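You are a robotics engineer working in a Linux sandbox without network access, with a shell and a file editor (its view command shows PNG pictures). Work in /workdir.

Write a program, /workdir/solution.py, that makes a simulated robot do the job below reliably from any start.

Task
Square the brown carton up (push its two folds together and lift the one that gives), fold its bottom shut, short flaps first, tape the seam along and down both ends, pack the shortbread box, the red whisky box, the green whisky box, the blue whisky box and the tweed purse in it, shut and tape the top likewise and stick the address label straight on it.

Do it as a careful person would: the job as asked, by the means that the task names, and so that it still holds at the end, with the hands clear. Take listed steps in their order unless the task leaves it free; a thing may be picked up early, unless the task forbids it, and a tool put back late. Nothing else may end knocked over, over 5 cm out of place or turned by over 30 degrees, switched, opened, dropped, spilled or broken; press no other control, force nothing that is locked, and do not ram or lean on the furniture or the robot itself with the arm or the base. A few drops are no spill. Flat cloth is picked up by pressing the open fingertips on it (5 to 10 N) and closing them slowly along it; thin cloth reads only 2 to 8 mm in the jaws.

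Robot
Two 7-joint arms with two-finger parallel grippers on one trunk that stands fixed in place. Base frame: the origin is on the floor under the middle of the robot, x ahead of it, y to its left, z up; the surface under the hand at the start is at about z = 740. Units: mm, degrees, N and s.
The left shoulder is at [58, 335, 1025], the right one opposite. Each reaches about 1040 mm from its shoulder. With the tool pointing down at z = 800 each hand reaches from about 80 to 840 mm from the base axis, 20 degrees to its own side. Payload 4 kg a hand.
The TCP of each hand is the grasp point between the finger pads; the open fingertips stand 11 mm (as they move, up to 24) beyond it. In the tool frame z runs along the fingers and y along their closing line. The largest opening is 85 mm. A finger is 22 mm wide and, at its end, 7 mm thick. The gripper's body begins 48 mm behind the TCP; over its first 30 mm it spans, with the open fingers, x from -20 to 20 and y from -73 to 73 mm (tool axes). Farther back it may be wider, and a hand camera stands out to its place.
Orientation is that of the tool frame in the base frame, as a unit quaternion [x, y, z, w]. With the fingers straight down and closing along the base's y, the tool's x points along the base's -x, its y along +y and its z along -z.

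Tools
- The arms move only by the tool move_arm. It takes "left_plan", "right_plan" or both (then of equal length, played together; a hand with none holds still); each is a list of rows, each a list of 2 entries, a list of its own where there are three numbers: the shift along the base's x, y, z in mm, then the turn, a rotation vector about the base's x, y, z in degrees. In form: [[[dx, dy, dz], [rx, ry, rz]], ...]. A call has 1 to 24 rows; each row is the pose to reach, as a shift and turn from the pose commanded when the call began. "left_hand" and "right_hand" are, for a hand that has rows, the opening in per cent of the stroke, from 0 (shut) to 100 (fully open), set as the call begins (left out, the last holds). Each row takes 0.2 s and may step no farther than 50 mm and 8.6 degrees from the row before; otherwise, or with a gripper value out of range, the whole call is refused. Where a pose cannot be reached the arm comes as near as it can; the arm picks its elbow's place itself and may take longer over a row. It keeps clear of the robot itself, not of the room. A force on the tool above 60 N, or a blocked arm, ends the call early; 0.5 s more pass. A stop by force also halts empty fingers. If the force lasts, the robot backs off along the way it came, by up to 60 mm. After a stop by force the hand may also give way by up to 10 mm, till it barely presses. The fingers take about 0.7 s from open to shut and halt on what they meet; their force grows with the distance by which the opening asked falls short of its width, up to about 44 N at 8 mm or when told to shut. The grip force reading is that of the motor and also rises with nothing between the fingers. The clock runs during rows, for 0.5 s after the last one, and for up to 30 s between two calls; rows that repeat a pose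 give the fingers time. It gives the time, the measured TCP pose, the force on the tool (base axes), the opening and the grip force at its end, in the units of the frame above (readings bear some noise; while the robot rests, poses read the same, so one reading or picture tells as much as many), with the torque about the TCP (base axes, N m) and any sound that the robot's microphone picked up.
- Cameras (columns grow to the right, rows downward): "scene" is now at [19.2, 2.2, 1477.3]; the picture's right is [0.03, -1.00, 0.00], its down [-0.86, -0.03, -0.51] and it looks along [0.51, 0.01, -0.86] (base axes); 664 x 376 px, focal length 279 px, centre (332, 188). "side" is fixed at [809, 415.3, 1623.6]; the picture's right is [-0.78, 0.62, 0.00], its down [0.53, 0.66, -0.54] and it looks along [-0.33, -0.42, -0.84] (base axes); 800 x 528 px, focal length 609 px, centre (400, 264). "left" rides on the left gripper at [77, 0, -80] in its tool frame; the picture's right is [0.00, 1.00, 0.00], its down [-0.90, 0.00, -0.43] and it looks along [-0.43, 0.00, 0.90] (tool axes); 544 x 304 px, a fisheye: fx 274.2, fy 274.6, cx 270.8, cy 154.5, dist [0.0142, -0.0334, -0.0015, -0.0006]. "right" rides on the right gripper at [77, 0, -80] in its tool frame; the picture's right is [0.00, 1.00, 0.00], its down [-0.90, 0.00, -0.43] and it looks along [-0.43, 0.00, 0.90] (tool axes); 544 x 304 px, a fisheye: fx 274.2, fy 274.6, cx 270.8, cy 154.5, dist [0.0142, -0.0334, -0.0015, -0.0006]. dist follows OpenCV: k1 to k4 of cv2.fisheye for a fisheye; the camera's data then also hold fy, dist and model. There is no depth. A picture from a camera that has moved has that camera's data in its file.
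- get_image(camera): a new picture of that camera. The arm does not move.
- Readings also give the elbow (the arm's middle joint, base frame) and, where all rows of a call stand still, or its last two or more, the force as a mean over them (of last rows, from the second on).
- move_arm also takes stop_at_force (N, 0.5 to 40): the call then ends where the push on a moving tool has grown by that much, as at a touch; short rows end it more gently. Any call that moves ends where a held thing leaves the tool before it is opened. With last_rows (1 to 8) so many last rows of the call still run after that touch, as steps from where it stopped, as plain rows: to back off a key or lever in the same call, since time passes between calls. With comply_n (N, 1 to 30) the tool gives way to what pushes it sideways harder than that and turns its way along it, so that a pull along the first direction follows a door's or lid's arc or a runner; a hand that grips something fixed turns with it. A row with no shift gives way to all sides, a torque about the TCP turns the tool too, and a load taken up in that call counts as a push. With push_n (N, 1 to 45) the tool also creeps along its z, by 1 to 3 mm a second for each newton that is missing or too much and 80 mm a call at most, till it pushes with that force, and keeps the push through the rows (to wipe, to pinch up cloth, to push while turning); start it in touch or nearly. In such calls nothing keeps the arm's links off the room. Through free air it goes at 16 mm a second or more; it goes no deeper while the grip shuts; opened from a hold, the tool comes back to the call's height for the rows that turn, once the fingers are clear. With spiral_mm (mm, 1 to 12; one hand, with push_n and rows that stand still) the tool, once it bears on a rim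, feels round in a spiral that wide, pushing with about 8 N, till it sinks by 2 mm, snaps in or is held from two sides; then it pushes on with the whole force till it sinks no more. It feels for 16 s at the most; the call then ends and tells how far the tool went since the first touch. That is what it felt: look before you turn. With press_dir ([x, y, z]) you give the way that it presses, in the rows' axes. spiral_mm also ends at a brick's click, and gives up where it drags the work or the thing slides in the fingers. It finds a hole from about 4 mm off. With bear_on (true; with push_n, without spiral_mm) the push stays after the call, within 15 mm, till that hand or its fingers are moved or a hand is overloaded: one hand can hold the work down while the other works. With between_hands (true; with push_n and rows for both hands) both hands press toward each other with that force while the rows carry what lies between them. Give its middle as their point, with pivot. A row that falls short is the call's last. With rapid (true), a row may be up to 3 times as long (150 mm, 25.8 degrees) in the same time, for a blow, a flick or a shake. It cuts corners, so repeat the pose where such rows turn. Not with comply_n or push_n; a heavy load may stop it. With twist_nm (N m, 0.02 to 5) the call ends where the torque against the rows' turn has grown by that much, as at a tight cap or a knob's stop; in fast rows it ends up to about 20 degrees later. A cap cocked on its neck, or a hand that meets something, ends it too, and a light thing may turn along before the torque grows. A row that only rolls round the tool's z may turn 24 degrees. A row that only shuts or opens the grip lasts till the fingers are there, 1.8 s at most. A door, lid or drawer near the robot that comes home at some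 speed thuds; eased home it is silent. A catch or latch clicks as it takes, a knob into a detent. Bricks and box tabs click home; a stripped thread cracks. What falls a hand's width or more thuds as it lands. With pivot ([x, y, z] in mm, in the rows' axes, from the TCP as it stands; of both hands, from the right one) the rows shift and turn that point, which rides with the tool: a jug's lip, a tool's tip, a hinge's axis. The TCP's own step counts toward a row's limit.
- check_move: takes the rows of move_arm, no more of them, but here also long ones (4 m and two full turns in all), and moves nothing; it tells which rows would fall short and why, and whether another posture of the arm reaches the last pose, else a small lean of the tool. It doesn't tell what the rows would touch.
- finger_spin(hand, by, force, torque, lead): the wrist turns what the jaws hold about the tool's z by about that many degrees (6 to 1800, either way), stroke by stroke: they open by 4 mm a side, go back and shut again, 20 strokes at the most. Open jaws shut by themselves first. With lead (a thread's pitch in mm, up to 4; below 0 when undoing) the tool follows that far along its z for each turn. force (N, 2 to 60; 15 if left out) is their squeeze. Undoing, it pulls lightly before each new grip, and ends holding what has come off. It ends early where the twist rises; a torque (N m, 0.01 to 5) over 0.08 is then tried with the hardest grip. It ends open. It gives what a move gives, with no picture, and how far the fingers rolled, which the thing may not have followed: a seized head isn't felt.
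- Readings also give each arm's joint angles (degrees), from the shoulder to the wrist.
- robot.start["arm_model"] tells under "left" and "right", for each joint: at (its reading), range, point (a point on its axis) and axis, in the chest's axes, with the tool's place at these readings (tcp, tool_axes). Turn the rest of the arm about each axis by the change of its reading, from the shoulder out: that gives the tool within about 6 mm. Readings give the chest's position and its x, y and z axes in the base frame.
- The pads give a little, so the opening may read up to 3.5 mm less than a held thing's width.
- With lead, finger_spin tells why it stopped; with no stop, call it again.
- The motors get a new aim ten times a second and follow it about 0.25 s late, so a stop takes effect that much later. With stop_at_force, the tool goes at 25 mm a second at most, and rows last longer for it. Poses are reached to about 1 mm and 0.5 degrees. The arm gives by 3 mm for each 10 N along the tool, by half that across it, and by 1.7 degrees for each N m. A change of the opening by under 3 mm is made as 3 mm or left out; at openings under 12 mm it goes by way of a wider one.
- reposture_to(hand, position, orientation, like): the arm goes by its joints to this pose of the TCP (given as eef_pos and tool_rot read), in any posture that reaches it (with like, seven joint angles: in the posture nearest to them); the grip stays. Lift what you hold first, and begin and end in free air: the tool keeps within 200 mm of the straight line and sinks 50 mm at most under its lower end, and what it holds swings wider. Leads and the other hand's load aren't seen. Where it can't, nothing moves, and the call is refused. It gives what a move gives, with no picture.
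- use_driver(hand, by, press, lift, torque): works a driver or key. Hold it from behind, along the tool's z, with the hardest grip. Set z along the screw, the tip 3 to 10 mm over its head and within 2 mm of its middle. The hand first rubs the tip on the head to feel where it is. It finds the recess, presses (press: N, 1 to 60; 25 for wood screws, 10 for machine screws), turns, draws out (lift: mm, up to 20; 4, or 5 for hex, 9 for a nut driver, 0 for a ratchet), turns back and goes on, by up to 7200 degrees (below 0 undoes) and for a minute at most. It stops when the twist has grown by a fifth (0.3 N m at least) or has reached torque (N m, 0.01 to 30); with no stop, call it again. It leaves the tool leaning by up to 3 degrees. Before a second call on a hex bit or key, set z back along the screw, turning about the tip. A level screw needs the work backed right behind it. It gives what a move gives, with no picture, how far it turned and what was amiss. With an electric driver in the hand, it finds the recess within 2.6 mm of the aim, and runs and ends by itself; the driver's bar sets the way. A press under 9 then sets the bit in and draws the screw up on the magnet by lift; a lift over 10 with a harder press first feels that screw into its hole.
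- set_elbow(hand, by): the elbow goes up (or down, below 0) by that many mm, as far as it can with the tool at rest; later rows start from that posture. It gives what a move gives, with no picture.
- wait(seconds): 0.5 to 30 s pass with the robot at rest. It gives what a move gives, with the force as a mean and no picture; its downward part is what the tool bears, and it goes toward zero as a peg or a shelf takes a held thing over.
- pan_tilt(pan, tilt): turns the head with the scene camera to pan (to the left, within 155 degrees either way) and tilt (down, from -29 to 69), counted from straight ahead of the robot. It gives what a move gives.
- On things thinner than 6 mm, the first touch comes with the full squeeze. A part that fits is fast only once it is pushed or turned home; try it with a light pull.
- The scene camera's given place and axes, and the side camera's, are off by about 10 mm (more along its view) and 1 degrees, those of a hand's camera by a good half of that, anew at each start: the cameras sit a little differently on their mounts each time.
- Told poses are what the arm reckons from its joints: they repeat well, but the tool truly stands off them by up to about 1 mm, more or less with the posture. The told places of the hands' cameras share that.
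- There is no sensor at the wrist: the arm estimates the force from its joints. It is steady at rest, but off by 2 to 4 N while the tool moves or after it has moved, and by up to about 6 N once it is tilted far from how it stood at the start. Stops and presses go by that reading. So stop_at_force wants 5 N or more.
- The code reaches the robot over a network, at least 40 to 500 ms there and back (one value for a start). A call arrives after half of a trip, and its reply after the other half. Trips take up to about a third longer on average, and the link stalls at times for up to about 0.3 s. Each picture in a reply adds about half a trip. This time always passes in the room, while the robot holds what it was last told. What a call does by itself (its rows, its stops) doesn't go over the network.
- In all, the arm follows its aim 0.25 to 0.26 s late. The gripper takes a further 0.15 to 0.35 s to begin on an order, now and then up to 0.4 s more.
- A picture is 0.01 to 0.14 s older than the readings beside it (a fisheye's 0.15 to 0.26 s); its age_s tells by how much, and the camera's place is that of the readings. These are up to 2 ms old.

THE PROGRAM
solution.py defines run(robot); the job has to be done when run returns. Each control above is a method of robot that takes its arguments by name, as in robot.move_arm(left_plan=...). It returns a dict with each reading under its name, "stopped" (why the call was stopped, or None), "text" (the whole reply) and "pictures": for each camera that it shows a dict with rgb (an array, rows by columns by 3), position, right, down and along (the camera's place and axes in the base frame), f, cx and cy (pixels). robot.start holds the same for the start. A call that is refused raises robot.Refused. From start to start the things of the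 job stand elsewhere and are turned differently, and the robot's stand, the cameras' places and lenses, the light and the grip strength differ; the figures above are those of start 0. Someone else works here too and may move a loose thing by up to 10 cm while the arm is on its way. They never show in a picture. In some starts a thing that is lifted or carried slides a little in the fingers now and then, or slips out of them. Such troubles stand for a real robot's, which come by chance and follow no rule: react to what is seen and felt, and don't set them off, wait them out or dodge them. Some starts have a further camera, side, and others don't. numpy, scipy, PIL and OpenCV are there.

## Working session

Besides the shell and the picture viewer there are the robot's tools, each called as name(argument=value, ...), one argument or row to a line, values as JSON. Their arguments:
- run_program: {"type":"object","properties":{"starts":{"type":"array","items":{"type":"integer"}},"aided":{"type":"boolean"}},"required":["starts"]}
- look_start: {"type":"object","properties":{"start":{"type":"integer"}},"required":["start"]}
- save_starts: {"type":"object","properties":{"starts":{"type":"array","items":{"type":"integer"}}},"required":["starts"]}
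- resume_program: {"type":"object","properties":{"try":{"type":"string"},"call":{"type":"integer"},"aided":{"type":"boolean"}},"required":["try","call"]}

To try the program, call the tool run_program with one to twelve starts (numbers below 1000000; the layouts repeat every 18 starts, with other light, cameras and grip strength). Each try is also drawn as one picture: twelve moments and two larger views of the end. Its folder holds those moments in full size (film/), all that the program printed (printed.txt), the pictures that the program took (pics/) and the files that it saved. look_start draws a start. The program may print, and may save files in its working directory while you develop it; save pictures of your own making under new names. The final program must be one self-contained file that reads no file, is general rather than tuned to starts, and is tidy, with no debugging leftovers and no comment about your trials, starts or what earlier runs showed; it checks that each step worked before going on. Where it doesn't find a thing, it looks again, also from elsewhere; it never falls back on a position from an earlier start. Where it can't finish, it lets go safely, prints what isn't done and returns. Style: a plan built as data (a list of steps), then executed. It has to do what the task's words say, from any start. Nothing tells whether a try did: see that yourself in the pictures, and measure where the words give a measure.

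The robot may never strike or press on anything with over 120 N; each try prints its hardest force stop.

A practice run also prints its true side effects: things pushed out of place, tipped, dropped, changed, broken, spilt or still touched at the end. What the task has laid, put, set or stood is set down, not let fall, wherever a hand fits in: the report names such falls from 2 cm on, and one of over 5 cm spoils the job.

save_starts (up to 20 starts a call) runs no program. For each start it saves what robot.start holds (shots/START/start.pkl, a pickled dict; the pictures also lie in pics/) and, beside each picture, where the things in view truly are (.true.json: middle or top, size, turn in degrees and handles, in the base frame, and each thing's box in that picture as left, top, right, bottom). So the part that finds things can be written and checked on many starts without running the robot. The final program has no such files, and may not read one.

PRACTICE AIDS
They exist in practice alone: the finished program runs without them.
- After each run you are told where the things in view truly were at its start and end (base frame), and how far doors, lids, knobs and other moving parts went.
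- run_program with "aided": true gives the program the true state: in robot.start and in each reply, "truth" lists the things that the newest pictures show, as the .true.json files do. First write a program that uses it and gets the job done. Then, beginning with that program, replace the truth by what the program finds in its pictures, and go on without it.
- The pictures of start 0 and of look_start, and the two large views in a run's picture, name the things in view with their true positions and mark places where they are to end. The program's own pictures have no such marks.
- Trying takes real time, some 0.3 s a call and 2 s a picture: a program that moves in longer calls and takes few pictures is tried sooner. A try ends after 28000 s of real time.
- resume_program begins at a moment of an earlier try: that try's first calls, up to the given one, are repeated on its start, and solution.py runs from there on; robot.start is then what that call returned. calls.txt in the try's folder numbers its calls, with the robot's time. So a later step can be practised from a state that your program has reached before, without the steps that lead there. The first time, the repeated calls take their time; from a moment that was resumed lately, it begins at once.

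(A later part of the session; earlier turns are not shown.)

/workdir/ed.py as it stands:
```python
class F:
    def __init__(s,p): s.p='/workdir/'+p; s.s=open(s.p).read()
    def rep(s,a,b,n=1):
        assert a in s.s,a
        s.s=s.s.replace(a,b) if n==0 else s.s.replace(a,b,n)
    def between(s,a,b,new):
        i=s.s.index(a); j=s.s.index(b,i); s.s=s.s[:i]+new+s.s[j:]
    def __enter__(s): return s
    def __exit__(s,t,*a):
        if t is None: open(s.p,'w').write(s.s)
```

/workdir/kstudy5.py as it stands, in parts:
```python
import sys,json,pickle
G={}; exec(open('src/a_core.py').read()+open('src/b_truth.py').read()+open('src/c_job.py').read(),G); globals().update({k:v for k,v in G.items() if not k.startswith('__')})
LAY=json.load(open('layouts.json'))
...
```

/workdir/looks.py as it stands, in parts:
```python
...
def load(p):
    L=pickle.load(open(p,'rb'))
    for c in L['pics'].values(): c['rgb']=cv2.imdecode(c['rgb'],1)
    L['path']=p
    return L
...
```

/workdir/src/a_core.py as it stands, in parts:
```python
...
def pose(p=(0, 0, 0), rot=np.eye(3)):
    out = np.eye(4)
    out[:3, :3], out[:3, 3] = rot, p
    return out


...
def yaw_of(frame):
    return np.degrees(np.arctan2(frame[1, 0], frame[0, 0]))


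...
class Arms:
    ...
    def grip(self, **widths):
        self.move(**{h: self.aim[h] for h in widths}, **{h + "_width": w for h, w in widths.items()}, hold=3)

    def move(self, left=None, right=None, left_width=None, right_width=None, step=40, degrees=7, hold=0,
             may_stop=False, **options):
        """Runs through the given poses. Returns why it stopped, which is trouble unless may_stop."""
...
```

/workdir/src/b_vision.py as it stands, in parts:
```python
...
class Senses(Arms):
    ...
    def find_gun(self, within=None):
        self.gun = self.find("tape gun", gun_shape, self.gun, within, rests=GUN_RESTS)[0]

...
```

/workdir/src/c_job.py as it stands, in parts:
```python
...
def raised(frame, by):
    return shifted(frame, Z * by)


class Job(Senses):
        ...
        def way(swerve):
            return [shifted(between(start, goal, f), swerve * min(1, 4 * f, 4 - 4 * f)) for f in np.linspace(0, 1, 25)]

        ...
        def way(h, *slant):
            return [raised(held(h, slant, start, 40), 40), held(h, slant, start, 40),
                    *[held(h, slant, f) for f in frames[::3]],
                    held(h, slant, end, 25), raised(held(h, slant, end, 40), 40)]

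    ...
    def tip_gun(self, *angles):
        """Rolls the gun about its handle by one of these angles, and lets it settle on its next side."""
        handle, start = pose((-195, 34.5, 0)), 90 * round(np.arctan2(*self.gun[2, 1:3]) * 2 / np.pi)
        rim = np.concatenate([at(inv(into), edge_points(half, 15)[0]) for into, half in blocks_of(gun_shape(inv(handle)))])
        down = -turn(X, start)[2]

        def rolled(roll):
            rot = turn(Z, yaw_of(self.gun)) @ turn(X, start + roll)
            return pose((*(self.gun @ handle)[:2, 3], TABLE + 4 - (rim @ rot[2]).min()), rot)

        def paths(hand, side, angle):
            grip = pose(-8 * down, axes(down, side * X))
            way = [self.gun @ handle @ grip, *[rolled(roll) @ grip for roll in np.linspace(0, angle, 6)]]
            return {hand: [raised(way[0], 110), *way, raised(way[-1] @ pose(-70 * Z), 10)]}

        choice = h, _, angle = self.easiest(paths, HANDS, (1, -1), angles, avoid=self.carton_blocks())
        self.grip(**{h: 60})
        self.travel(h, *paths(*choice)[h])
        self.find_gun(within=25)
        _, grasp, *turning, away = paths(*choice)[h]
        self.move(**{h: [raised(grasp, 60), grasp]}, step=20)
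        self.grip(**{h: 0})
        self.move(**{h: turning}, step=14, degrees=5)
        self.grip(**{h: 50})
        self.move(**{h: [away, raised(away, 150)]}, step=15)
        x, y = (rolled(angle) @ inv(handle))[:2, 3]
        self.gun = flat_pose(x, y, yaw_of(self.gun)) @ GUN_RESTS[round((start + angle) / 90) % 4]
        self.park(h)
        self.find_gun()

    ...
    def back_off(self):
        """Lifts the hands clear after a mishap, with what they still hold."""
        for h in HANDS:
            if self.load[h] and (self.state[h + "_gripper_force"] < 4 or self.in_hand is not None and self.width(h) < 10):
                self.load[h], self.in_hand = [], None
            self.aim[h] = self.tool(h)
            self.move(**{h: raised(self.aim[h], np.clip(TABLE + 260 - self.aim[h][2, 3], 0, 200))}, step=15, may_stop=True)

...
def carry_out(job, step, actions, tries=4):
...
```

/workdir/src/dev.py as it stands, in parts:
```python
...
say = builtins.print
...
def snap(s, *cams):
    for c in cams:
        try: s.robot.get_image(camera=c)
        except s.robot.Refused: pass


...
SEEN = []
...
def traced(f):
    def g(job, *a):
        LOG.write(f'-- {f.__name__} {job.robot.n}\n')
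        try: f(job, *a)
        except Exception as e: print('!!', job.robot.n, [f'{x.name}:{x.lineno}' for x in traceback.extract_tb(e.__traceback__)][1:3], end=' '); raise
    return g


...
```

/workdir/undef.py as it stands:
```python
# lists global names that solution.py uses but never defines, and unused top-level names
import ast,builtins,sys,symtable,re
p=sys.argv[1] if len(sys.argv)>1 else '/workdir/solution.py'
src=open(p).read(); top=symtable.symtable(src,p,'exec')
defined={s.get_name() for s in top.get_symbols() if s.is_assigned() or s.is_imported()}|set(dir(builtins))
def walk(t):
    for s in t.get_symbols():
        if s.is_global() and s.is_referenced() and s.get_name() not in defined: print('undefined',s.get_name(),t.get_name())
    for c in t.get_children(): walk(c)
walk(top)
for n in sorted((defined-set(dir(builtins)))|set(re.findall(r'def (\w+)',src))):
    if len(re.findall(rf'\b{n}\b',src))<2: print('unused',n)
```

```bash
cd /workdir && cat src/b_fit.py; cat env.py
```

```text
# ---------------------------------------------------------------- shapes: blocks by colour

def carton_shape(place, flaps, corner=90):
    """flaps holds, for the bottom and the top, the angles of the four flaps, a long one first."""
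    slant = SHORT / 2 * vec(cos(corner), -sin(corner), 0)
    folds = [-X * LONG / 2 - slant, X * LONG / 2 - slant, X * LONG / 2 + slant, -X * LONG / 2 + slant]
    plates = []
    for k, (a, b) in enumerate(zip(folds, folds[1:] + folds)):
        wall, half, height = place @ pose((a + b) / 2, axes(Z, b - a)), norm(b - a) / 2, HALF[2] - 3.5 * (k % 2)
        plates.append(block(wall, (-half, 0, -height), (half, CARD, height)))
        for end, angles in zip((-1, 1), flaps):
            hinge = wall @ pose(Z * end * height, turn(X, end * angles[k]))
            tip = end * (FLAP + 2 * (k % 2))
            plates.append(block(hinge, (3.5 - half, 0, min(0, tip)), (half - 3.5, CARD, max(0, tip))))
    return {"card": plates}


def flat_shape(flat):
    """The upper layer of the flat carton, whose frame lies in the middle of the long wall beneath."""
    long, short = flat @ pose((40, 0, 11.5)), flat @ pose((40, 0, 11.5), turn(Y, -2))
    return {"card": [block(short, (-151, -47, -0.2), (0, 47, 0)), block(short, (-147.7, -125.7, -0.2), (0, 125.7, 0)),
                     block(long, (0, -50.5, -0.2), (221, 50.5, 0)), block(long, (0, -127, -0.2), (217.7, 127, 0))]}


def disc(frame, radius, half_height):
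    half = vec(radius, radius * np.tan(np.radians(11.25)), half_height)
    return [block(frame @ pose(rot=turn(Z, 22.5 * k)), -half, half) for k in range(8)]


def gun_shape(gun):
    roll = gun @ pose((-104.2, 60, 0))
    return {"tape": disc(roll, 53.2, 24), None: [block(gun, (-60, -12, -29), (12, 40, 29))],
            "red": [block(gun, (-295, 23.5, -16), (-165, 45.5, 16)), *disc(roll @ pose(24 * Z), 38, 0.5)]}


GUN_RESTS = [pose(29 * Z), pose(12 * Z, turn(Y, -7) @ turn(X, 90)),  # on its back, an edge, its face, the other edge
             pose(29 * Z, turn(X, 180)), pose(146 * Z, turn(Y, -21) @ turn(X, 270))]


def label_shape(label):
    return {"white": [block(label, (-57, -38, -0.2), (57, 38, 0.2))]}


def table_shape(room):
    return {"table": [block(room, (7, -1105, -1), (705, 1025, 0))]}


def box_shape(name, place):
    half = vec(*GOODS[name]) / 2 - vec(4, 2.5, 5) * ("purse" in name)  # the purse's edges are round
    return {name.split()[0]: [block(place, -half, half)]}


def blocks_of(shape):
    return [b for blocks in shape.values() for b in blocks]


def edge_points(half, step):
    """Points along the edges of a block, in its own frame, and the edges' directions."""
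    points, ways = [], []
    for k in np.flatnonzero(half > 3):
        n = int(np.ceil(2 * half[k] / step))
        for corner in product(*[(0,) if i == k else (-h, h) for i, h in enumerate(half)]):
            points.append(corner + np.outer((2 * np.arange(n) + 1) / n - 1, half * np.eye(3)[k]))
            ways.append(np.tile(np.eye(3)[k], (n, 1)))
    return np.concatenate(points), np.concatenate(ways)


def meetings(blocks, eye, points):
    """For each block and point, the part of the way from eye to point at which the ray enters the block."""
    parts = np.full((len(blocks) + 1, len(points)), np.inf)
    for part, (into, half) in zip(parts, blocks):
        start, way = at(into, eye), (points - eye) @ into[:3, :3].T + 1e-9
        near = ((-np.sign(way) * half - start) / way).max(1)
        met = (near > 0) & (near < ((np.sign(way) * half - start) / way).min(1))
        part[met] = near[met]
    return parts


# ---------------------------------------------------------------- pictures

TABLE_COLOUR = vec(93, 110, 87)  # each camera's pictures are balanced to show the table like this
COLOURS = {  # excess of red and of blue over green, in per cent: a pale and a deep shade, and a tolerance
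    "table": ((-1.5, -6.5), (-6, -8), 3), "card": ((9, -10), (17, -17.5), 3.3), "tape": ((18, -19), (21, -21), 4),
    "red": ((17, -4.5), (46, -5), 4.5), "green": ((-9, -13), (-21, -19), 4), "blue": ((-2.5, 7), (-9, 22), 5),
    "shortbread": ((9, -17.5), (15, -28), 4), "tweed": ((3.8, -9), (4.5, -11), 2.5), "white": ((-0.5, 1.5), (2, -2.5), 4)}
AROUND = unit(vec(*[d for d in product((-1, 0, 1), repeat=3) if any(d)]))


class View:
    """A picture and its camera. The balls cover the robot, whose pixels are left out."""

    def __init__(self, name, picture, balls, mount, gain):
        self.name, self.mount, self.maps = name, mount, {}
        self.told = pose(picture["position"], axes(vec(*picture["along"]), vec(*picture["right"])))
        self.focal, self.centre = vec(picture["f"], picture.get("fy", picture["f"])), vec(picture["cx"], picture["cy"])
        self.fisheye = picture.get("dist")
        self.rgb = cv2.GaussianBlur(np.float32(picture["rgb"] * gain), (0, 0), 0.6)
        self.free = np.zeros(self.rgb.shape[:2], np.float32)
        self.free[3:-3, 3:-3] = 1
        for ball in balls[at(inv(self.told), balls[:, :3])[:, 2] > 0]:
            cv2.fillConvexPoly(self.free, cv2.convexHull(np.int32(self.project(ball[:3] + AROUND * ball[3]))), 0)

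    @property
    def eye(self):
        return (self.told @ self.mount)[:3, 3]

    def project(self, points):
        p = at(inv(self.told @ self.mount), points)
        aside = np.hypot(p[..., 0], p[..., 1]) + 1e-9
        if self.fisheye is None:
            scale = 1 / np.maximum(p[..., 2], aside / 20)
        else:
            angle = np.arctan2(aside, p[..., 2])
            scale = angle / aside * np.where(angle < 1.08, np.polyval([*self.fisheye[::-1], 1], angle ** 2), 1.2)
        return p[..., :2] * scale[..., None] * self.focal + self.centre - 0.5

    def read(self, image, pixels):
        return cv2.remap(image, np.float32(pixels), None, cv2.INTER_LINEAR)

    def sample(self, image, points, blocks=()):
        """What an image of this view holds at those of the points that neither the robot nor a block hides."""
        pixels = self.project(points)[None]
        return self.read(image, pixels)[(self.read(self.free, pixels) > 0.5) & (meetings(blocks, self.eye, points).min(0) > 1)]

    def hues(self):
        return 100 * (self.rgb[..., ::2] - self.rgb[..., 1:2]) / (self.rgb @ np.ones((3, 1), np.float32) + 40)

    def likeness(self, colour):
        """For each pixel, from 0 to 1, whether it has this colour, in light or in shade."""
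        if colour not in self.maps:
            pale, deep, tolerance = (np.float32(v) for v in COLOURS[colour])
            light, hue = self.rgb @ np.ones(3, np.float32), self.hues() - pale
            hue -= np.clip(hue @ (deep - pale) / norm(deep - pale) ** 2, 0, 1)[..., None] * (deep - pale)
            bright = np.clip((light - 380) / 100 if colour == "white" else light / 40, 0, 1)
            self.maps[colour] = bright / (1 + ((hue[..., 0] ** 2 + hue[..., 1] ** 2) / tolerance ** 2) ** 2)
        return self.maps[colour]

    def outline(self, shape, others, step):
        """Points where a colour of the shape ends in this view: their block, place in it, and outward direction."""
        blocks = blocks_of(shape)
        colours = np.array([str(c) for c, part in shape.items() for _ in part] + ["None"] * (len(others) + 1))
        found = []
        for k, (into, half) in enumerate(blocks):
            local, ways = edge_points(half, step)
            facing = np.sign(local) * at(into, self.eye) > half
            on_rim = ((facing & (ways == 0)).sum(1) == 1) & (colours[k] != "None")
            outward = unit(np.cross(local - at(into, self.eye), ways))
            outward *= np.sign((outward * local).sum(1))[:, None]
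            found.append(np.c_[np.full(len(local), k), local, at(inv(into), local), outward @ into[:3, :3]][on_rim])
        found = np.concatenate(found)
        index, points, outward = found[:, 0].astype(int), found[:, 4:7], found[:, 7:]
        pixel = norm(points - self.eye)[:, None] / self.focal[0]
        keep = self.read(self.free, self.project(points)[None])[0] > 0.5
        for aside in (-1.5, 0.1, 1, 2.5, 5):
            parts = meetings(blocks + others, self.eye, (points + outward * pixel * aside)[keep])
            same = (colours[parts.argmin(0)] == colours[index[keep]]) & np.isfinite(parts.min(0))
            keep[keep] = same if aside < 0 else ~same & ((parts.min(0) > 1) | (aside > 2))
        return index[keep], found[keep, 1:4], points[keep], outward[keep], colours[index[keep]]

    def edges(self, points, outward, colours, reach):
        """The pixels, within reach (mm) of these points, where their colours end; the normals; how clear each is."""
        pixels = self.project(points)
        normals = unit(self.project(points + 0.2 * outward) - pixels)
        span = np.clip(reach * self.focal[0] / norm(points - self.eye), 2.5, 45)
        steps = np.arange(-np.ceil(span.max()) - 5, np.ceil(span.max()) + 5.1, 0.5)
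        lines = pixels[:, None] + normals[:, None] * steps[:, None]
        beside = [lines + k * normals[:, None, ::-1] * (1, -1) for k in (-1.2, 0, 1.2)]
        tones = np.mean([self.read(self.rgb, b) for b in beside], 0)
        like = np.zeros(lines.shape[:2])
        for colour in set(colours):
            like[colours == colour] = np.mean([self.read(self.likeness(colour), b[colours == colour]) for b in beside], 0)
        like = ndimage.uniform_filter1d(like, 5, 1)
        change = np.roll(tones, -2, 1) - np.roll(tones, 2, 1)
        change = norm(change - 0.7 * change.mean(2, keepdims=True))
        faint = 2 + 0.06 * tones.mean(2)
        clear = np.maximum(0, np.roll(like, 5, 1) - 0.8 * np.roll(like, -5, 1)) * change / (change + faint)
        peak = (change >= np.roll(change, 1, 1)) & (change > np.roll(change, -1, 1))
        merit = clear * peak * np.maximum(0, 1 - (steps / span[:, None]) ** 4)
        rows, best = np.arange(len(points)), merit.argmax(1).clip(1, len(steps) - 2)
        before, top, after = (change[rows, best + k] for k in (-1, 0, 1))
        finer = np.clip(0.25 * (after - before) / (2 * top - before - after + 1e-9), -0.3, 0.3)
        return lines[rows, best] + normals * finer[:, None], normals, merit[rows, best]


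def moved(place, by):
    """A pose after a shift along x and y, and a turn on the spot."""
    return pose(place[:3, 3] + (by[0], by[1], 0), turn(Z, by[2]) @ place[:3, :3])


def fit(views, shape_of, spread, others, reaches=(20, 8, 3), step=12):
    """The parameters with which a shape's outline best meets the edges in the views.

    Also gives the share of the outline that was met, and how uncertain each parameter stays."""
    def misses(values):
        frames = inv(np.array([into for into, _ in blocks_of(shape_of(values))]))
        out = []
        for view, index, local, pixels, normals, blur, _ in marks:
            points = np.einsum("nij,nj->ni", frames[index, :3, :3], local) + frames[index, :3, 3]
            out.append(((view.project(points) - pixels) * normals).sum(1) / blur)
        return np.concatenate(out)

    values, spread = np.zeros(len(spread)), vec(*spread)
    for reach in reaches:
        shape, marks = shape_of(values), []
        for view in views:
            index, local, points, outward, colours = view.outline(shape, others, step)
            if len(index):
                pixels, normals, clear = view.edges(points, outward, colours, reach)
                blur = 0.5 + 0.6 * view.focal[0] / norm(points - view.eye)
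                marks.append((view, index, local, pixels, normals, blur, clear))
        if not marks:
            return values, 0, spread
        clear, miss = np.concatenate([m[-1] for m in marks]), misses(values)
        slopes = np.array([(misses(values + nudge) - miss) / 0.01 for nudge in 0.01 * np.eye(len(values))]).T
        change = 0 * values
        for tolerance in np.geomspace(reach, max(1, reach / 6), 8):
            weights = clear * (clear > 0.08) / (1 + ((miss + slopes @ change) / tolerance) ** 2) ** 2 / 3
            normal = slopes.T * weights @ slopes + np.diag(spread ** -2)
            change = -np.linalg.solve(normal, slopes.T * weights @ miss + values / spread ** 2)
        values = values + change
    met = (clear > 0.08) & (np.abs(misses(values)) < 2.5)
    return values, met.sum() / (len(met) + 5), np.sqrt(np.diag(inv(normal)))


def search(views, shape_at, centre, span, turns, step=10, count=3):
    """The places round a centre at which the views best show a shape's colours, and not around it."""
    shape, marks = shape_at(pose(rot=centre[:3, :3])), {}
    for colour in filter(None, shape):
        inner = np.concatenate([at(inv(into), edge_points(half, 20)[0] * np.maximum(0, 1 - 6 / half))
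                                for into, half in shape[colour]])
        inner = inner[np.unique(inner // 16, axis=0, return_index=True)[1]]
        covers = [b for other in shape if other != colour for b in shape[other]]
        inner = inner[meetings(covers, 1e4 * Z, inner).min(0) >= meetings(shape[colour], 1e4 * Z, inner).min(0)]
        ring = np.concatenate([inner + 30 * way for way in (X, -X, Y, -Y)])
        ring = ring[distance_to(blocks_of(shape), ring) > 12]
        mix = np.random.default_rng(0).permutation
        marks[colour] = np.r_[np.resize(mix(inner), (80, 3)), np.resize(mix(ring), (40, 3))]
    spots = centre[:3, 3] + vec(*product(*[np.arange(-s, s + 1, step) for s in span], [0]))
    scores = np.zeros((len(turns), len(spots)))
    for view, colour in product(views, marks):
        votes = (view.likeness(colour) - 0.5) * view.free
        for row, angle in zip(scores, turns):
            pixels = view.project(spots[:, None] + marks[colour] @ turn(Z, angle).T)
            row += view.read(votes, pixels) @ np.repeat((1, -0.7), (80, 40))
    places = []
    for _ in range(count):
        i, j = np.unravel_index(scores.argmax(), scores.shape)
        places.append(pose(spots[j], turn(Z, turns[i]) @ centre[:3, :3]))
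        scores[np.ix_(np.abs(vec(*turns) - turns[i]) < 25, norm(spots - spots[j]) < 35)] = -np.inf
    return places
# exec this: the dev build's names, and jb(run,start,step) = a Job from a saved state
import os,pickle,glob,json
_d=os.getcwd(); os.chdir('/tmp'); exec(open('/workdir/solution.py').read()); os.chdir(_d); print=say; LOG=open('/dev/null','w')
def jb(run,start,step):
    j=Job.__new__(Job); j.__dict__.update(pickle.load(open(f'/workdir/runs/{run:03d}_start{start}/st_{step}.pkl','rb'))); j.random=np.random.default_rng(0); return j
LAY=json.load(open('/workdir/layouts.json'))
def lj(k,packed=False):
    s=Job.__new__(Job); lay=LAY[str(k)]; s.room=np.array(lay['room']); get=lambda n:[t for t in lay['truth'] if t['name']==n]
    s.state=pickle.load(open(f'/workdir/shots/{k}/start.pkl','rb')); s.load={h:[] for h in HANDS}; s.in_hand=s.carton=None; s.flaps=np.zeros((2,2)); s.corner=90; s.random=np.random.default_rng(0)
    g=get("red tape gun"); g=flat_pose(*g[0]["centre"][:2],g[0]["yaw"]) if g else s.room@pose((225,-290,0)); s.gun=np.array(lay['gun']) if 'gun' in lay else g@pose((142,-51,29))
    l=get("address label")[0]; s.label=flat_pose(*l["centre"][:2],l["yaw"]+90,815); w=sorted(get("whisky box"),key=lambda t:t.get("colour",0))
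    s.things={} if packed else {n:flat_pose(*t["centre"][:2],t["yaw"],t["centre"][2]) for n,t in zip(GOODS,get("shortbread box")+w+get("tweed purse"))}
    return s
MOCK=True
class Rep:
    def __init__(s,pics): s.pics=pics; s.n=0
    def get_image(s,camera): return {'pictures':s.pics}
def looks(run,start,tag=None):
    for p in sorted(glob.glob(f'/workdir/runs/{run:03d}_start{start}/look_*.pkl')):
        L=pickle.load(open(p,'rb')); L['n']=int(p[-8:-4]); L['dir']=os.path.dirname(p)
        if tag is None or L['tag'][-1]==tag or L['n']==tag: yield L
def at_look(L):
    j=Job.__new__(Job); j.__dict__.update(L['job']); j.state=L['state']; j.random=np.random.default_rng(0)
    j.robot=Rep({c:{**p,'rgb':cv2.imdecode(p['rgb'],-1)} for c,p in L['pics'].items()}); return j
Senses.look=_look
def pic(f): return {**json.load(open(f[:-4]+'.json')),'rgb':cv2.imread(f)[...,::-1]}
```

```bash
cd /workdir && cat > pre1.py <<'E'
job.gun_home = job.gun.copy(); job.gun_spot = job.gun.copy()
def show(k): say('gun', k, job.robot.n, job.gun[:3, 3], job.gun[2, :3], round(yaw_of(job.gun)), [(t['centre'], t['yaw'], t['tilt']) for c, r in SEEN for t in r.get('truth', []) if t['name'] == 'red tape gun'][:1])
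_lift = Job.gun_lift
for k in (4, 5, 5, 3, 6):
    Job.gun_lift = lambda s, g: _lift(s, g)[:k]
    if not carry_out(job, 'take', [(traced(Job.take_gun),)], 2): break
    if k == 6: break
    job.load['right'], job.in_hand = [], None
    job.grip(right=80); job.back_off()
    job.find_gun(); show(k); job.snap('side')
E
python mk.py 63.5:bottomup stop=bottomup pre=/workdir/pre1.py
```

```text
resume 063_start5 75
```

resume_program(
  try="063_start5",
  call=75,
  aided=true,
)

```text
start 5: the program ran to its end; ended at 437 s after 137 calls; force stops 0; side effects: tape gun is still touched; picture: runs/067_start5/film.png
truly, at the start (base frame, mm): brown carton middle [451.0, 76.0, 742.0], turned -94.0 degrees; shortbread box middle [559.0, 239.0, 758.0], turned -25.0 degrees; brown carton inside top [407.0, 79.0, 818.0], turned -94.0 degrees; whisky box middle [352.0, 294.0, 758.0], turned -94.0 degrees; whisky box middle [422.0, 289.0, 758.0], turned -92.0 degrees; whisky box middle [638.0, 70.0, 758.0], turned -131.0 degrees; tweed purse middle [674.0, 221.0, 752.0], turned -114.0 degrees; address label middle [675.0, -300.0, 815.0], turned -94.0 degrees; blue connector middle [497.0, 423.0, 748.0], turned 176.0 degrees; red connector middle [447.0, 426.0, 748.0], turned 176.0 degrees; white connector middle [398.0, 430.0, 748.0], turned 176.0 degrees; yellow connector middle [350.0, 433.0, 748.0], turned 176.0 degrees; brown carton back wall middle [441.0, -73.0, 751.0], turned to 178.0 degrees (shut 90.0, open 0.0); brown carton right wall middle [438.0, -109.0, 744.0], turned to 2.0 degrees (shut 90.0, open 0.0); brown carton back top flap middle [529.0, -80.0, 751.0], turned to 0.0 degrees (shut 90.0, open 0.0); red tape gun middle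 [456.0, -265.0, 769.0], turned -4.0 degrees
truly, at the end (base frame, mm): brown carton middle [449.0, 73.0, 742.0], turned -95.0 degrees; shortbread box middle [559.0, 240.0, 758.0], turned -25.0 degrees; whisky box middle [352.0, 294.0, 758.0], turned -94.0 degrees; whisky box middle [422.0, 296.0, 758.0], turned -92.0 degrees; whisky box middle [638.0, 70.0, 758.0], turned -131.0 degrees; tweed purse middle [674.0, 221.0, 752.0], turned -114.0 degrees; address label middle [675.0, -300.0, 815.0], turned -94.0 degrees; red tape gun middle [531.0, -233.0, 993.0], turned -43.0 degrees; brown carton right top flap middle [524.0, -44.0, 819.0], turned to 0.1 degrees (shut 90.0, open 0.0); brown carton right wall middle [439.0, -36.0, 819.0], turned to 91.8 degrees (shut 90.0, open 0.0); oak stave middle [517.0, -409.0, 815.0], turned -4.0 degrees; oak stave middle [454.0, -405.0, 815.0], turned -4.0 degrees; oak stave middle [515.0, -446.0, 815.0], turned -4.0 degrees; oak stave middle [451.0, -442.0, 815.0], turned -4.0 degrees; brown carton right bottom flap middle [355.0, -28.0, 819.0], turned to 0.4 degrees (shut 90.0, open 0.0); brown carton back top flap middle [538.0, 70.0, 895.0], turned to 0.0 degrees (shut 90.0, open 0.0)
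truly, parts that move: brown carton back wall turns from 90 (shut) to 0 (open) degrees: 178 at the start, 79.1 to 178 on the way, 88.2 at the end; brown carton right wall turns from 90 (shut) to 0 (open) degrees: 2 at the start, 2 to 100.9 on the way, 91.8 at the end; brown carton back top flap turns from 90 (shut) to 0 (open) degrees: 0 at the start, 0 to 0 on the way, 0 at the end; brown carton right top flap turns from 90 (shut) to 0 (open) degrees: 0 at the start, 0 to 0.1 on the way, 0.1 at the end; brown carton right bottom flap turns from 90 (shut) to 0 (open) degrees: 0 at the start, 0 to 0.4 on the way, 0.4 at the end; brown carton back bottom flap turns from 90 (shut) to 0 (open) degrees: 0 at the start, 0 to 0 on the way, 0 at the end; brown carton left wall turns from 90 (shut) to 0 (open) degrees: 91.8 at the start, 91.7 to 91.8 on the way, 91.7 at the end; brown carton left bottom flap turns from 90 (shut) to 0 (open) degrees: 0 at the start, 0 to 0 on the way, 0 at the end
gun 4 94 [ 556.7 -287.4  769. ] [0. 0. 1.] -12 [([429.0, -208.0, 769.0], -12.0, 0)]
gun 5 130 [ 558.7 -168.7  886. ] [ 0.4 -0.9 -0. ] -26 [([456.0, -119.0, 789.0], -27.0, 90)]
gun 5 181 [ 519.  -302.7  769. ] [0. 0. 1.] -35 [([433.0, -180.0, 769.0], -36.0, 0)]
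gun 3 199 [ 533.6 -307.3  769. ] [0. 0. 1.] -25 [([428.0, -202.0, 769.0], -26.0, 0)]
```

```bash
cd /workdir && cat runs/067_start5/out.txt | cut -c1-600; awk '$1>=110 && $1<=165' runs/067_start5/log.txt | grep -v '^ ' | sed -E 's/ (C|s|t|w)\[[^ ]*//g; s/ [BLR][btw]-?[0-9]+//g; s/ q .*//' | cut -c1-150 | head -40
```

```text
[94 tape gun 80% by -36,50,-7 err 0,1,0] [130 tape gun 67% by 1,118,-28 err -1,60,-16] [134 tape gun 63% by 0,1,0 err 0,61,-15] [139 tape gun 73% by 1,-2,0 err 0,59,-16] !! 144 ['take_gun:1370', 'tip_gun:1356'] take: the right hand fell short
[164 tape gun 74% by -36,-61,11 err 2,3,1] [181 tape gun 87% by -6,-69,-2 err 0,2,0] [199 tape gun 80% by 15,-3,10 err 0,3,1] 
== bottomup from call 212 t=436.8
113 l725,386,1258 F0,1,-2 w34 r470,-234,1000 F-4,-2,0 w81 G[456,-119,789]y-27t90 
114 l330,400,1080 F0,0,0 w34 r470,-234,1000 F-3,-3,1 w81 G[456,-119,789]y-27t90 
115 l330,400,1080 F1,0,0 w34 r751,-377,1041 F-4,0,-2 w81 
116 l330,400,1080 F0,0,0 w34 r330,-400,1080 F1,0,1 w81 
129 l330,400,1080 F0,1,0 w34 r510,-286,984 F0,-2,2 w81 G[456,-119,789]y-27t90 
135 l330,400,1080 F0,1,1 w34 r510,-286,984 F0,-2,2 w61 G[456,-119,789]y-27t90 
136 l330,400,1080 F0,0,1 w34 r404,-93,901 F-1,-1,1 w61 Fb0 Ft0 G[456,-119,789]y-27t90 
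140 l330,400,1080 F0,1,1 w34 r404,-94,791 F-1,1,0 w61 Fb0 Ft0 G[456,-119,789]y-27t90 
141 l330,400,1080 F0,1,1 w34 r404,-94,791 F-1,-1,0 w34 Fb0 Ft0 G[455,-120,789]y-26t90 
142 l331,400,1080 F1,1,1 w34 r404,-101,813 F-3,-2,-4 w34 Fb0 Ft0 G[461,-106,798]y-24t35 
143 l330,400,1080 F1,1,1 w34 r405,-101,813 F-3,-1,0 w51 Fb0 Ft0 G[461,-118,792]y-30t21 
144 l330,400,1080 F1,1,1 w34 r404,-106,817 F-3,-1,-2 w51 Fb0 Ft0 G[461,-120,793]y-29t22 ['right hand out of reach, approached as far as the arm can: r
145 l330,400,1080 F1,1,1 w34 r404,-106,817 F-3,-1,-2 w51 Fb0 Ft0 G[461,-120,793]y-29t22 
146 l330,400,1080 F1,1,1 w34 r404,-105,1002 F-2,-2,0 w50 Fb0 G[435,-111,769]y-35t0 
150 l330,400,1080 F0,1,1 w34 r330,-400,1080 F0,-2,1 w50 
163 l330,400,1080 F1,1,1 w34 r511,-170,1101 F-3,-2,0 w50 G[435,-111,769]y-35t0 
165 l330,400,1080 F1,0,1 w34 r511,-170,1101 F-2,-2,0 w42 G[435,-111,769]y-35t0 
```

View /workdir/runs/067_start5/film.png

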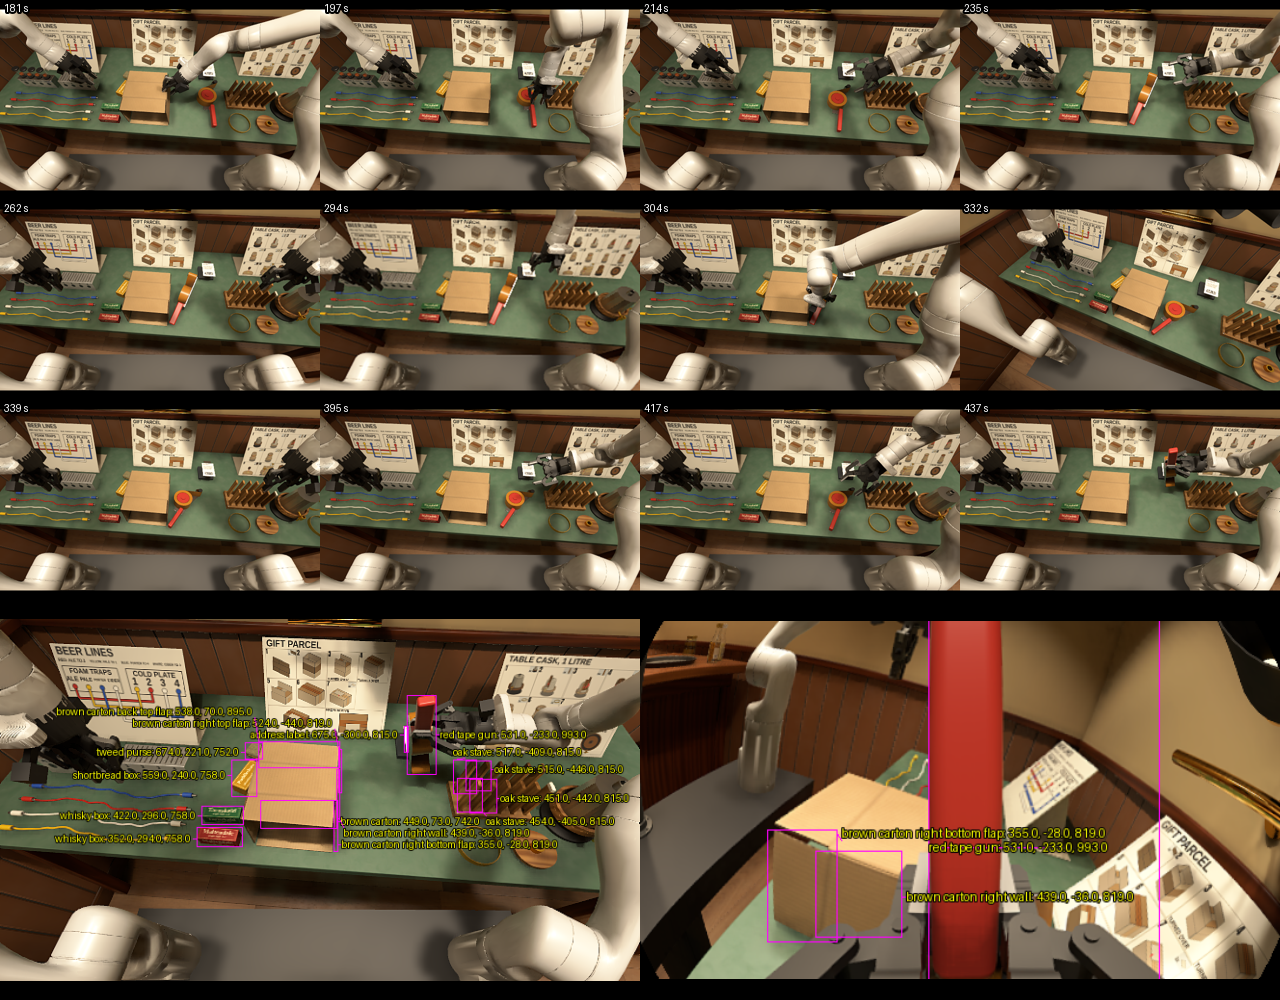

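```bash
cd /workdir && python - <<'E'
from ed import F
with F('src/c_job.py') as f:
    f.rep("return {hand: [raised(way[0], 110), *way, raised(way[-1] @ pose(-70 * Z), 10)]}", "return {hand: [raised(way[0], 110), *way, raised(way[-1], 160)]}")
    f.rep("self.move(**{h: [away, raised(away, 150)]}, step=15)", "self.move(**{h: away}, step=12)")
E
python mk.py; python undef.py | grep -v LOG; free -m; cat o.sh; df -h /workdir | tail -1
```

```text
undefined self top
unused __getattr__
unused _easiest
unused optimize
unused os
               total        used        free      shared  buff/cache   available
Mem:            3984         372        3552          13         299        3611
Swap:              0           0           0
#!/bin/bash
# o.sh run[.start]: compact out.txt
r=${1%.*}; s='*'; [[ $1 == *.* ]] && s=${1#*.}
for d in runs/$(printf %03d $r)_start$s; do echo "### $d"; python - $d/out.txt <<'P'
import sys,re
t=open(sys.argv[1]).read()
t=re.sub(r'== (\w+) from call (\d+) t=\S+',r'|\1@\2',t)
t=re.sub(r'(wall [^\n]*\n)+',lambda m:'wall '+' '.join(l.split(' [')[0][5:].replace('.0 ',':',1).replace(' ','/') for l in m.group(0).strip().split('\n') if float(l.split()[2])>5.5 or abs(float(l.split()[1]))<114 or float(l.split()[3])>.6)+'\n',t)
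t=re.sub(r'\s+',' ',t).replace('[ ','[').replace('. ',' ').replace('.]',']')
print(t)
P
done
/dev/vda        252G  4.9G   77G   7% /
```

run_program(
  starts=[2,3,4,9,11,12,13,14,15,16,17],
  aided=true,
)

```text
start 2: the program ran to its end; ended at 1194 s after 710 calls; force stops 0; side effects: parcel label is still touched; picture: runs/068_start2/film.png
truly, at the start (base frame, mm): brown carton middle [503.0, 200.0, 742.0], turned -87.0 degrees; shortbread box middle [741.0, 212.0, 758.0], turned 91.0 degrees; brown carton inside top [458.0, 198.0, 818.0], turned -87.0 degrees; whisky box middle [379.0, 404.0, 758.0], turned -88.0 degrees; whisky box middle [448.0, 408.0, 758.0], turned -86.0 degrees; whisky box middle [706.0, 312.0, 758.0], turned 17.0 degrees; tweed purse middle [761.0, 431.0, 752.0], turned -17.0 degrees; address label middle [770.0, -147.0, 815.0], turned -87.0 degrees; red connector middle [457.0, 547.0, 748.0], turned -177.0 degrees; white connector middle [407.0, 545.0, 748.0], turned -177.0 degrees; blue connector middle [507.0, 550.0, 748.0], turned -177.0 degrees; brown carton back bottom flap middle [421.0, 46.0, 751.0], turned to 0.0 degrees (shut 90.0, open 0.0); yellow connector middle [359.0, 543.0, 748.0], turned -177.0 degrees; brown carton right bottom flap middle [427.0, 11.0, 744.0], turned to -0.0 degrees (shut 90.0, open 0.0); brown carton back wall middle [510.0, 51.0, 751.0], turned to 178.0 degrees (shut 90.0, open 0.0); brown carton right wall middle [512.0, 15.0, 744.0], turned to 2.0 degrees (shut 90.0, open 0.0)
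truly, at the end (base frame, mm): address label middle [303.0, -406.0, 1017.0], turned -19.0 degrees; brown carton left top flap middle [440.0, 395.0, 839.0], turned to 89.9 degrees (shut 90.0, open 0.0); brown carton back top flap middle [463.0, 312.0, 843.0], turned to 90.2 degrees (shut 90.0, open 0.0); brown carton left wall middle [412.0, 422.0, 792.0], turned to 87.5 degrees (shut 90.0, open 0.0); brown carton front top flap middle [515.0, 369.0, 843.0], turned to 90.2 degrees (shut 90.0, open 0.0); brown carton back wall middle [436.0, 286.0, 792.0], turned to 92.5 degrees (shut 90.0, open 0.0); brown carton right top flap middle [539.0, 286.0, 839.0], turned to 89.9 degrees (shut 90.0, open 0.0); cask lid middle [453.0, -465.0, 757.0], turned 93.0 degrees; oak stave middle [568.0, -388.0, 815.0], turned 3.0 degrees; oak stave middle [570.0, -425.0, 815.0], turned 3.0 degrees; oak stave middle [566.0, -351.0, 815.0], turned 3.0 degrees; marked tap stave middle [571.0, -462.0, 815.0], turned 3.0 degrees; small hoop middle [447.0, -318.0, 747.0], turned 93.0 degrees; yellow connector middle [359.0, 543.0, 748.0], turned -177.0 degrees; oak stave middle [564.0, -314.0, 815.0], turned 3.0 degrees; white connector middle [407.0, 545.0, 748.0], turned -177.0 degrees
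truly, parts that move: brown carton back bottom flap turns from 90 (shut) to 0 (open) degrees: 0 at the start, 0 to 90.3 on the way, 90 at the end; brown carton right bottom flap turns from 90 (shut) to 0 (open) degrees: -0 at the start, -0 to 146.2 on the way, 89.7 at the end; brown carton back wall turns from 90 (shut) to 0 (open) degrees: 178 at the start, 45 to 178 on the way, 92.5 at the end; brown carton right wall turns from 90 (shut) to 0 (open) degrees: 2 at the start, 2 to 135 on the way, 87.5 at the end; brown carton front bottom flap turns from 90 (shut) to 0 (open) degrees: 0 at the start, 0 to 90.3 on the way, 90 at the end; brown carton front top flap turns from 90 (shut) to 0 (open) degrees: 0 at the start, -60.7 to 90.3 on the way, 90.2 at the end; brown carton left top flap turns from 90 (shut) to 0 (open) degrees: 0 at the start, 0 to 90 on the way, 89.9 at the end; brown carton back top flap turns from 90 (shut) to 0 (open) degrees: 0 at the start, -53.9 to 90.3 on the way, 90.2 at the end
FAILED label

start 3: the program ran to its end; ended at 1415 s after 714 calls; force stops 0; side effects: none; picture: runs/068_start3/film.png
truly, at the start (base frame, mm): brown carton middle [564.0, -60.0, 742.0], turned -97.0 degrees; shortbread box middle [694.0, 136.0, 758.0], turned -95.0 degrees; brown carton inside top [519.0, -54.0, 818.0], turned -97.0 degrees; whisky box middle [513.0, 110.0, 758.0], turned 0.0 degrees; whisky box middle [784.0, -35.0, 758.0], turned 32.0 degrees; whisky box middle [597.0, 207.0, 758.0], turned 163.0 degrees; tweed purse middle [798.0, 201.0, 752.0], turned -124.0 degrees; address label middle [769.0, -447.0, 815.0], turned -97.0 degrees; red tape gun middle [552.0, -400.0, 769.0], turned -7.0 degrees;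 brown carton back wall middle [546.0, -208.0, 751.0], turned to 178.0 degrees (shut 90.0, open 0.0); brown carton back top flap middle [634.0, -219.0, 751.0], turned to 0.0 degrees (shut 90.0, open 0.0); brown carton back bottom flap middle [458.0, -198.0, 751.0], turned to 0.0 degrees (shut 90.0, open 0.0); white connector middle [527.0, 296.0, 748.0], turned 173.0 degrees; red connector middle [577.0, 290.0, 748.0], turned 173.0 degrees; yellow connector middle [479.0, 302.0, 748.0], turned 173.0 degrees; blue connector middle [626.0, 284.0, 748.0], turned 173.0 degrees
truly, at the end (base frame, mm): brown carton middle [608.0, 148.0, 792.0], turned -47.0 degrees; shortbread box middle [499.0, 151.0, 765.0], turned 44.0 degrees; brown carton inside top [552.0, 95.0, 748.0], turned -47.0 degrees; whisky box middle [542.0, 103.0, 761.0], turned 44.0 degrees; whisky box middle [579.0, 66.0, 765.0], turned -136.0 degrees; whisky box middle [531.0, 120.0, 799.0], turned 44.0 degrees; tweed purse middle [572.0, 78.0, 794.0], turned 43.0 degrees; address label middle [527.0, 69.0, 845.0], turned 42.0 degrees; oak stave middle [543.0, -540.0, 815.0], turned -7.0 degrees; red tape gun middle [518.0, -395.0, 769.0], turned -7.0 degrees; yellow connector middle [479.0, 302.0, 748.0], turned 173.0 degrees; small hoop middle [422.0, -561.0, 747.0], turned 83.0 degrees; oak stave middle [538.0, -577.0, 815.0], turned -7.0 degrees; brown carton left top flap middle [505.0, 148.0, 839.0], turned to 89.8 degrees (shut 90.0, open 0.0); brown carton left wall middle [478.0, 175.0, 792.0], turned to 87.5 degrees (shut 90.0, open 0.0); oak stave middle [534.0, -613.0, 815.0], turned -7.0 degrees
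truly, parts that move: brown carton back wall turns from 90 (shut) to 0 (open) degrees: 178 at the start, 46 to 178 on the way, 92.5 at the end; brown carton back top flap turns from 90 (shut) to 0 (open) degrees: 0 at the start, -60.9 to 90.3 on the way, 90.1 at the end; brown carton back bottom flap turns from 90 (shut) to 0 (open) degrees: 0 at the start, 0 to 90.3 on the way, 90 at the end; brown carton front bottom flap turns from 90 (shut) to 0 (open) degrees: 0 at the start, 0 to 90.3 on the way, 90 at the end; brown carton left bottom flap turns from 90 (shut) to 0 (open) degrees: 0 at the start, 0 to 149.4 on the way, 89.7 at the end; brown carton left wall turns from 90 (shut) to 0 (open) degrees: 2 at the start, 2 to 96.6 on the way, 87.5 at the end; brown carton front top flap turns from 90 (shut) to 0 (open) degrees: 0 at the start, -54.3 to 90.3 on the way, 90.1 at the end; brown carton left top flap turns from 90 (shut) to 0 (open) degrees: 0 at the start, 0 to 97.2 on the way, 89.8 at the end

start 4: the program ran to its end; ended at 1204 s after 730 calls; force stops 0; side effects: parcel label is still touched; picture: runs/068_start4/film.png
truly, at the start (base frame, mm): brown carton middle [480.0, 131.0, 742.0], turned 4.0 degrees; shortbread box middle [680.0, 500.0, 758.0], turned -70.0 degrees; brown carton inside top [483.0, 87.0, 818.0], turned 4.0 degrees; whisky box middle [317.0, 423.0, 758.0], turned -78.0 degrees; whisky box middle [405.0, 397.0, 758.0], turned -74.0 degrees; whisky box middle [504.0, 387.0, 758.0], turned -80.0 degrees; tweed purse middle [592.0, 363.0, 752.0], turned -105.0 degrees; address label middle [765.0, -155.0, 815.0], turned -64.0 degrees; brown carton left bottom flap middle [450.0, 44.0, 748.0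], turned to 0.0 degrees (shut 90.0, open 0.0); blue connector middle [454.0, 547.0, 748.0], turned -176.0 degrees; brown carton left wall middle [445.0, 129.0, 748.0], turned to 2.0 degrees (shut 90.0, open 0.0); red connector middle [404.0, 544.0, 748.0], turned -176.0 degrees; brown carton front bottom flap middle [485.0, 43.0, 742.0], turned to 0.0 degrees (shut 90.0, open 0.0); white connector middle [354.0, 540.0, 748.0], turned -176.0 degrees; brown carton left top flap middle [439.0, 214.0, 748.0], turned to 0.0 degrees (shut 90.0, open 0.0); yellow connector middle [307.0, 537.0, 748.0], turned -176.0 degrees
truly, at the end (base frame, mm): brown carton middle [537.0, 386.0, 792.0], turned -47.0 degrees; address label middle [316.0, -400.0, 1011.0], turned 0.0 degrees; brown carton left top flap middle [434.0, 386.0, 839.0], turned to 89.9 degrees (shut 90.0, open 0.0); brown carton back top flap middle [458.0, 302.0, 843.0], turned to 90.2 degrees (shut 90.0, open 0.0); brown carton left wall middle [407.0, 412.0, 792.0], turned to 87.5 degrees (shut 90.0, open 0.0); brown carton front top flap middle [510.0, 360.0, 843.0], turned to 90.2 degrees (shut 90.0, open 0.0); brown carton back wall middle [430.0, 276.0, 792.0], turned to 92.5 degrees (shut 90.0, open 0.0); oak stave middle [533.0, -389.0, 815.0], turned 4.0 degrees; oak stave middle [530.0, -352.0, 815.0], turned 4.0 degrees; oak stave middle [535.0, -426.0, 815.0], turned 4.0 degrees; brown carton right top flap middle [533.0, 276.0, 839.0], turned to 89.9 degrees (shut 90.0, open 0.0); marked tap stave middle [538.0, -463.0, 815.0], turned 4.0 degrees; oak stave middle [528.0, -316.0, 815.0], turned 4.0 degrees; cask lid middle [419.0, -469.0, 757.0], turned 94.0 degrees; small hoop middle [411.0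, -322.0, 747.0], turned 94.0 degrees; oak stave middle [525.0, -279.0, 815.0], turned 4.0 degrees
truly, parts that move: brown carton left bottom flap turns from 90 (shut) to 0 (open) degrees: 0 at the start, -0.1 to 146.4 on the way, 89.7 at the end; brown carton left wall turns from 90 (shut) to 0 (open) degrees: 2 at the start, 2 to 97.2 on the way, 87.5 at the end; brown carton front bottom flap turns from 90 (shut) to 0 (open) degrees: 0 at the start, 0 to 90.3 on the way, 90 at the end; brown carton left top flap turns from 90 (shut) to 0 (open) degrees: 0 at the start, 0 to 90 on the way, 89.9 at the end; brown carton front top flap turns from 90 (shut) to 0 (open) degrees: 0 at the start, -60.9 to 90.3 on the way, 90.2 at the end; brown carton back top flap turns from 90 (shut) to 0 (open) degrees: 0 at the start, -53.6 to 90.3 on the way, 90.2 at the end; brown carton right top flap turns from 90 (shut) to 0 (open) degrees: -0 at the start, -0.1 to 92.6 on the way, 89.9 at the end; brown carton back wall turns from 90 (shut) to 0 (open) degrees: 178 at the start, 45 to 178 on the way, 92.5 at the end
FAILED label

start 9: the program ran to its end; ended at 1432 s after 705 calls; force stops 0; side effects: none; picture: runs/068_start9/film.png
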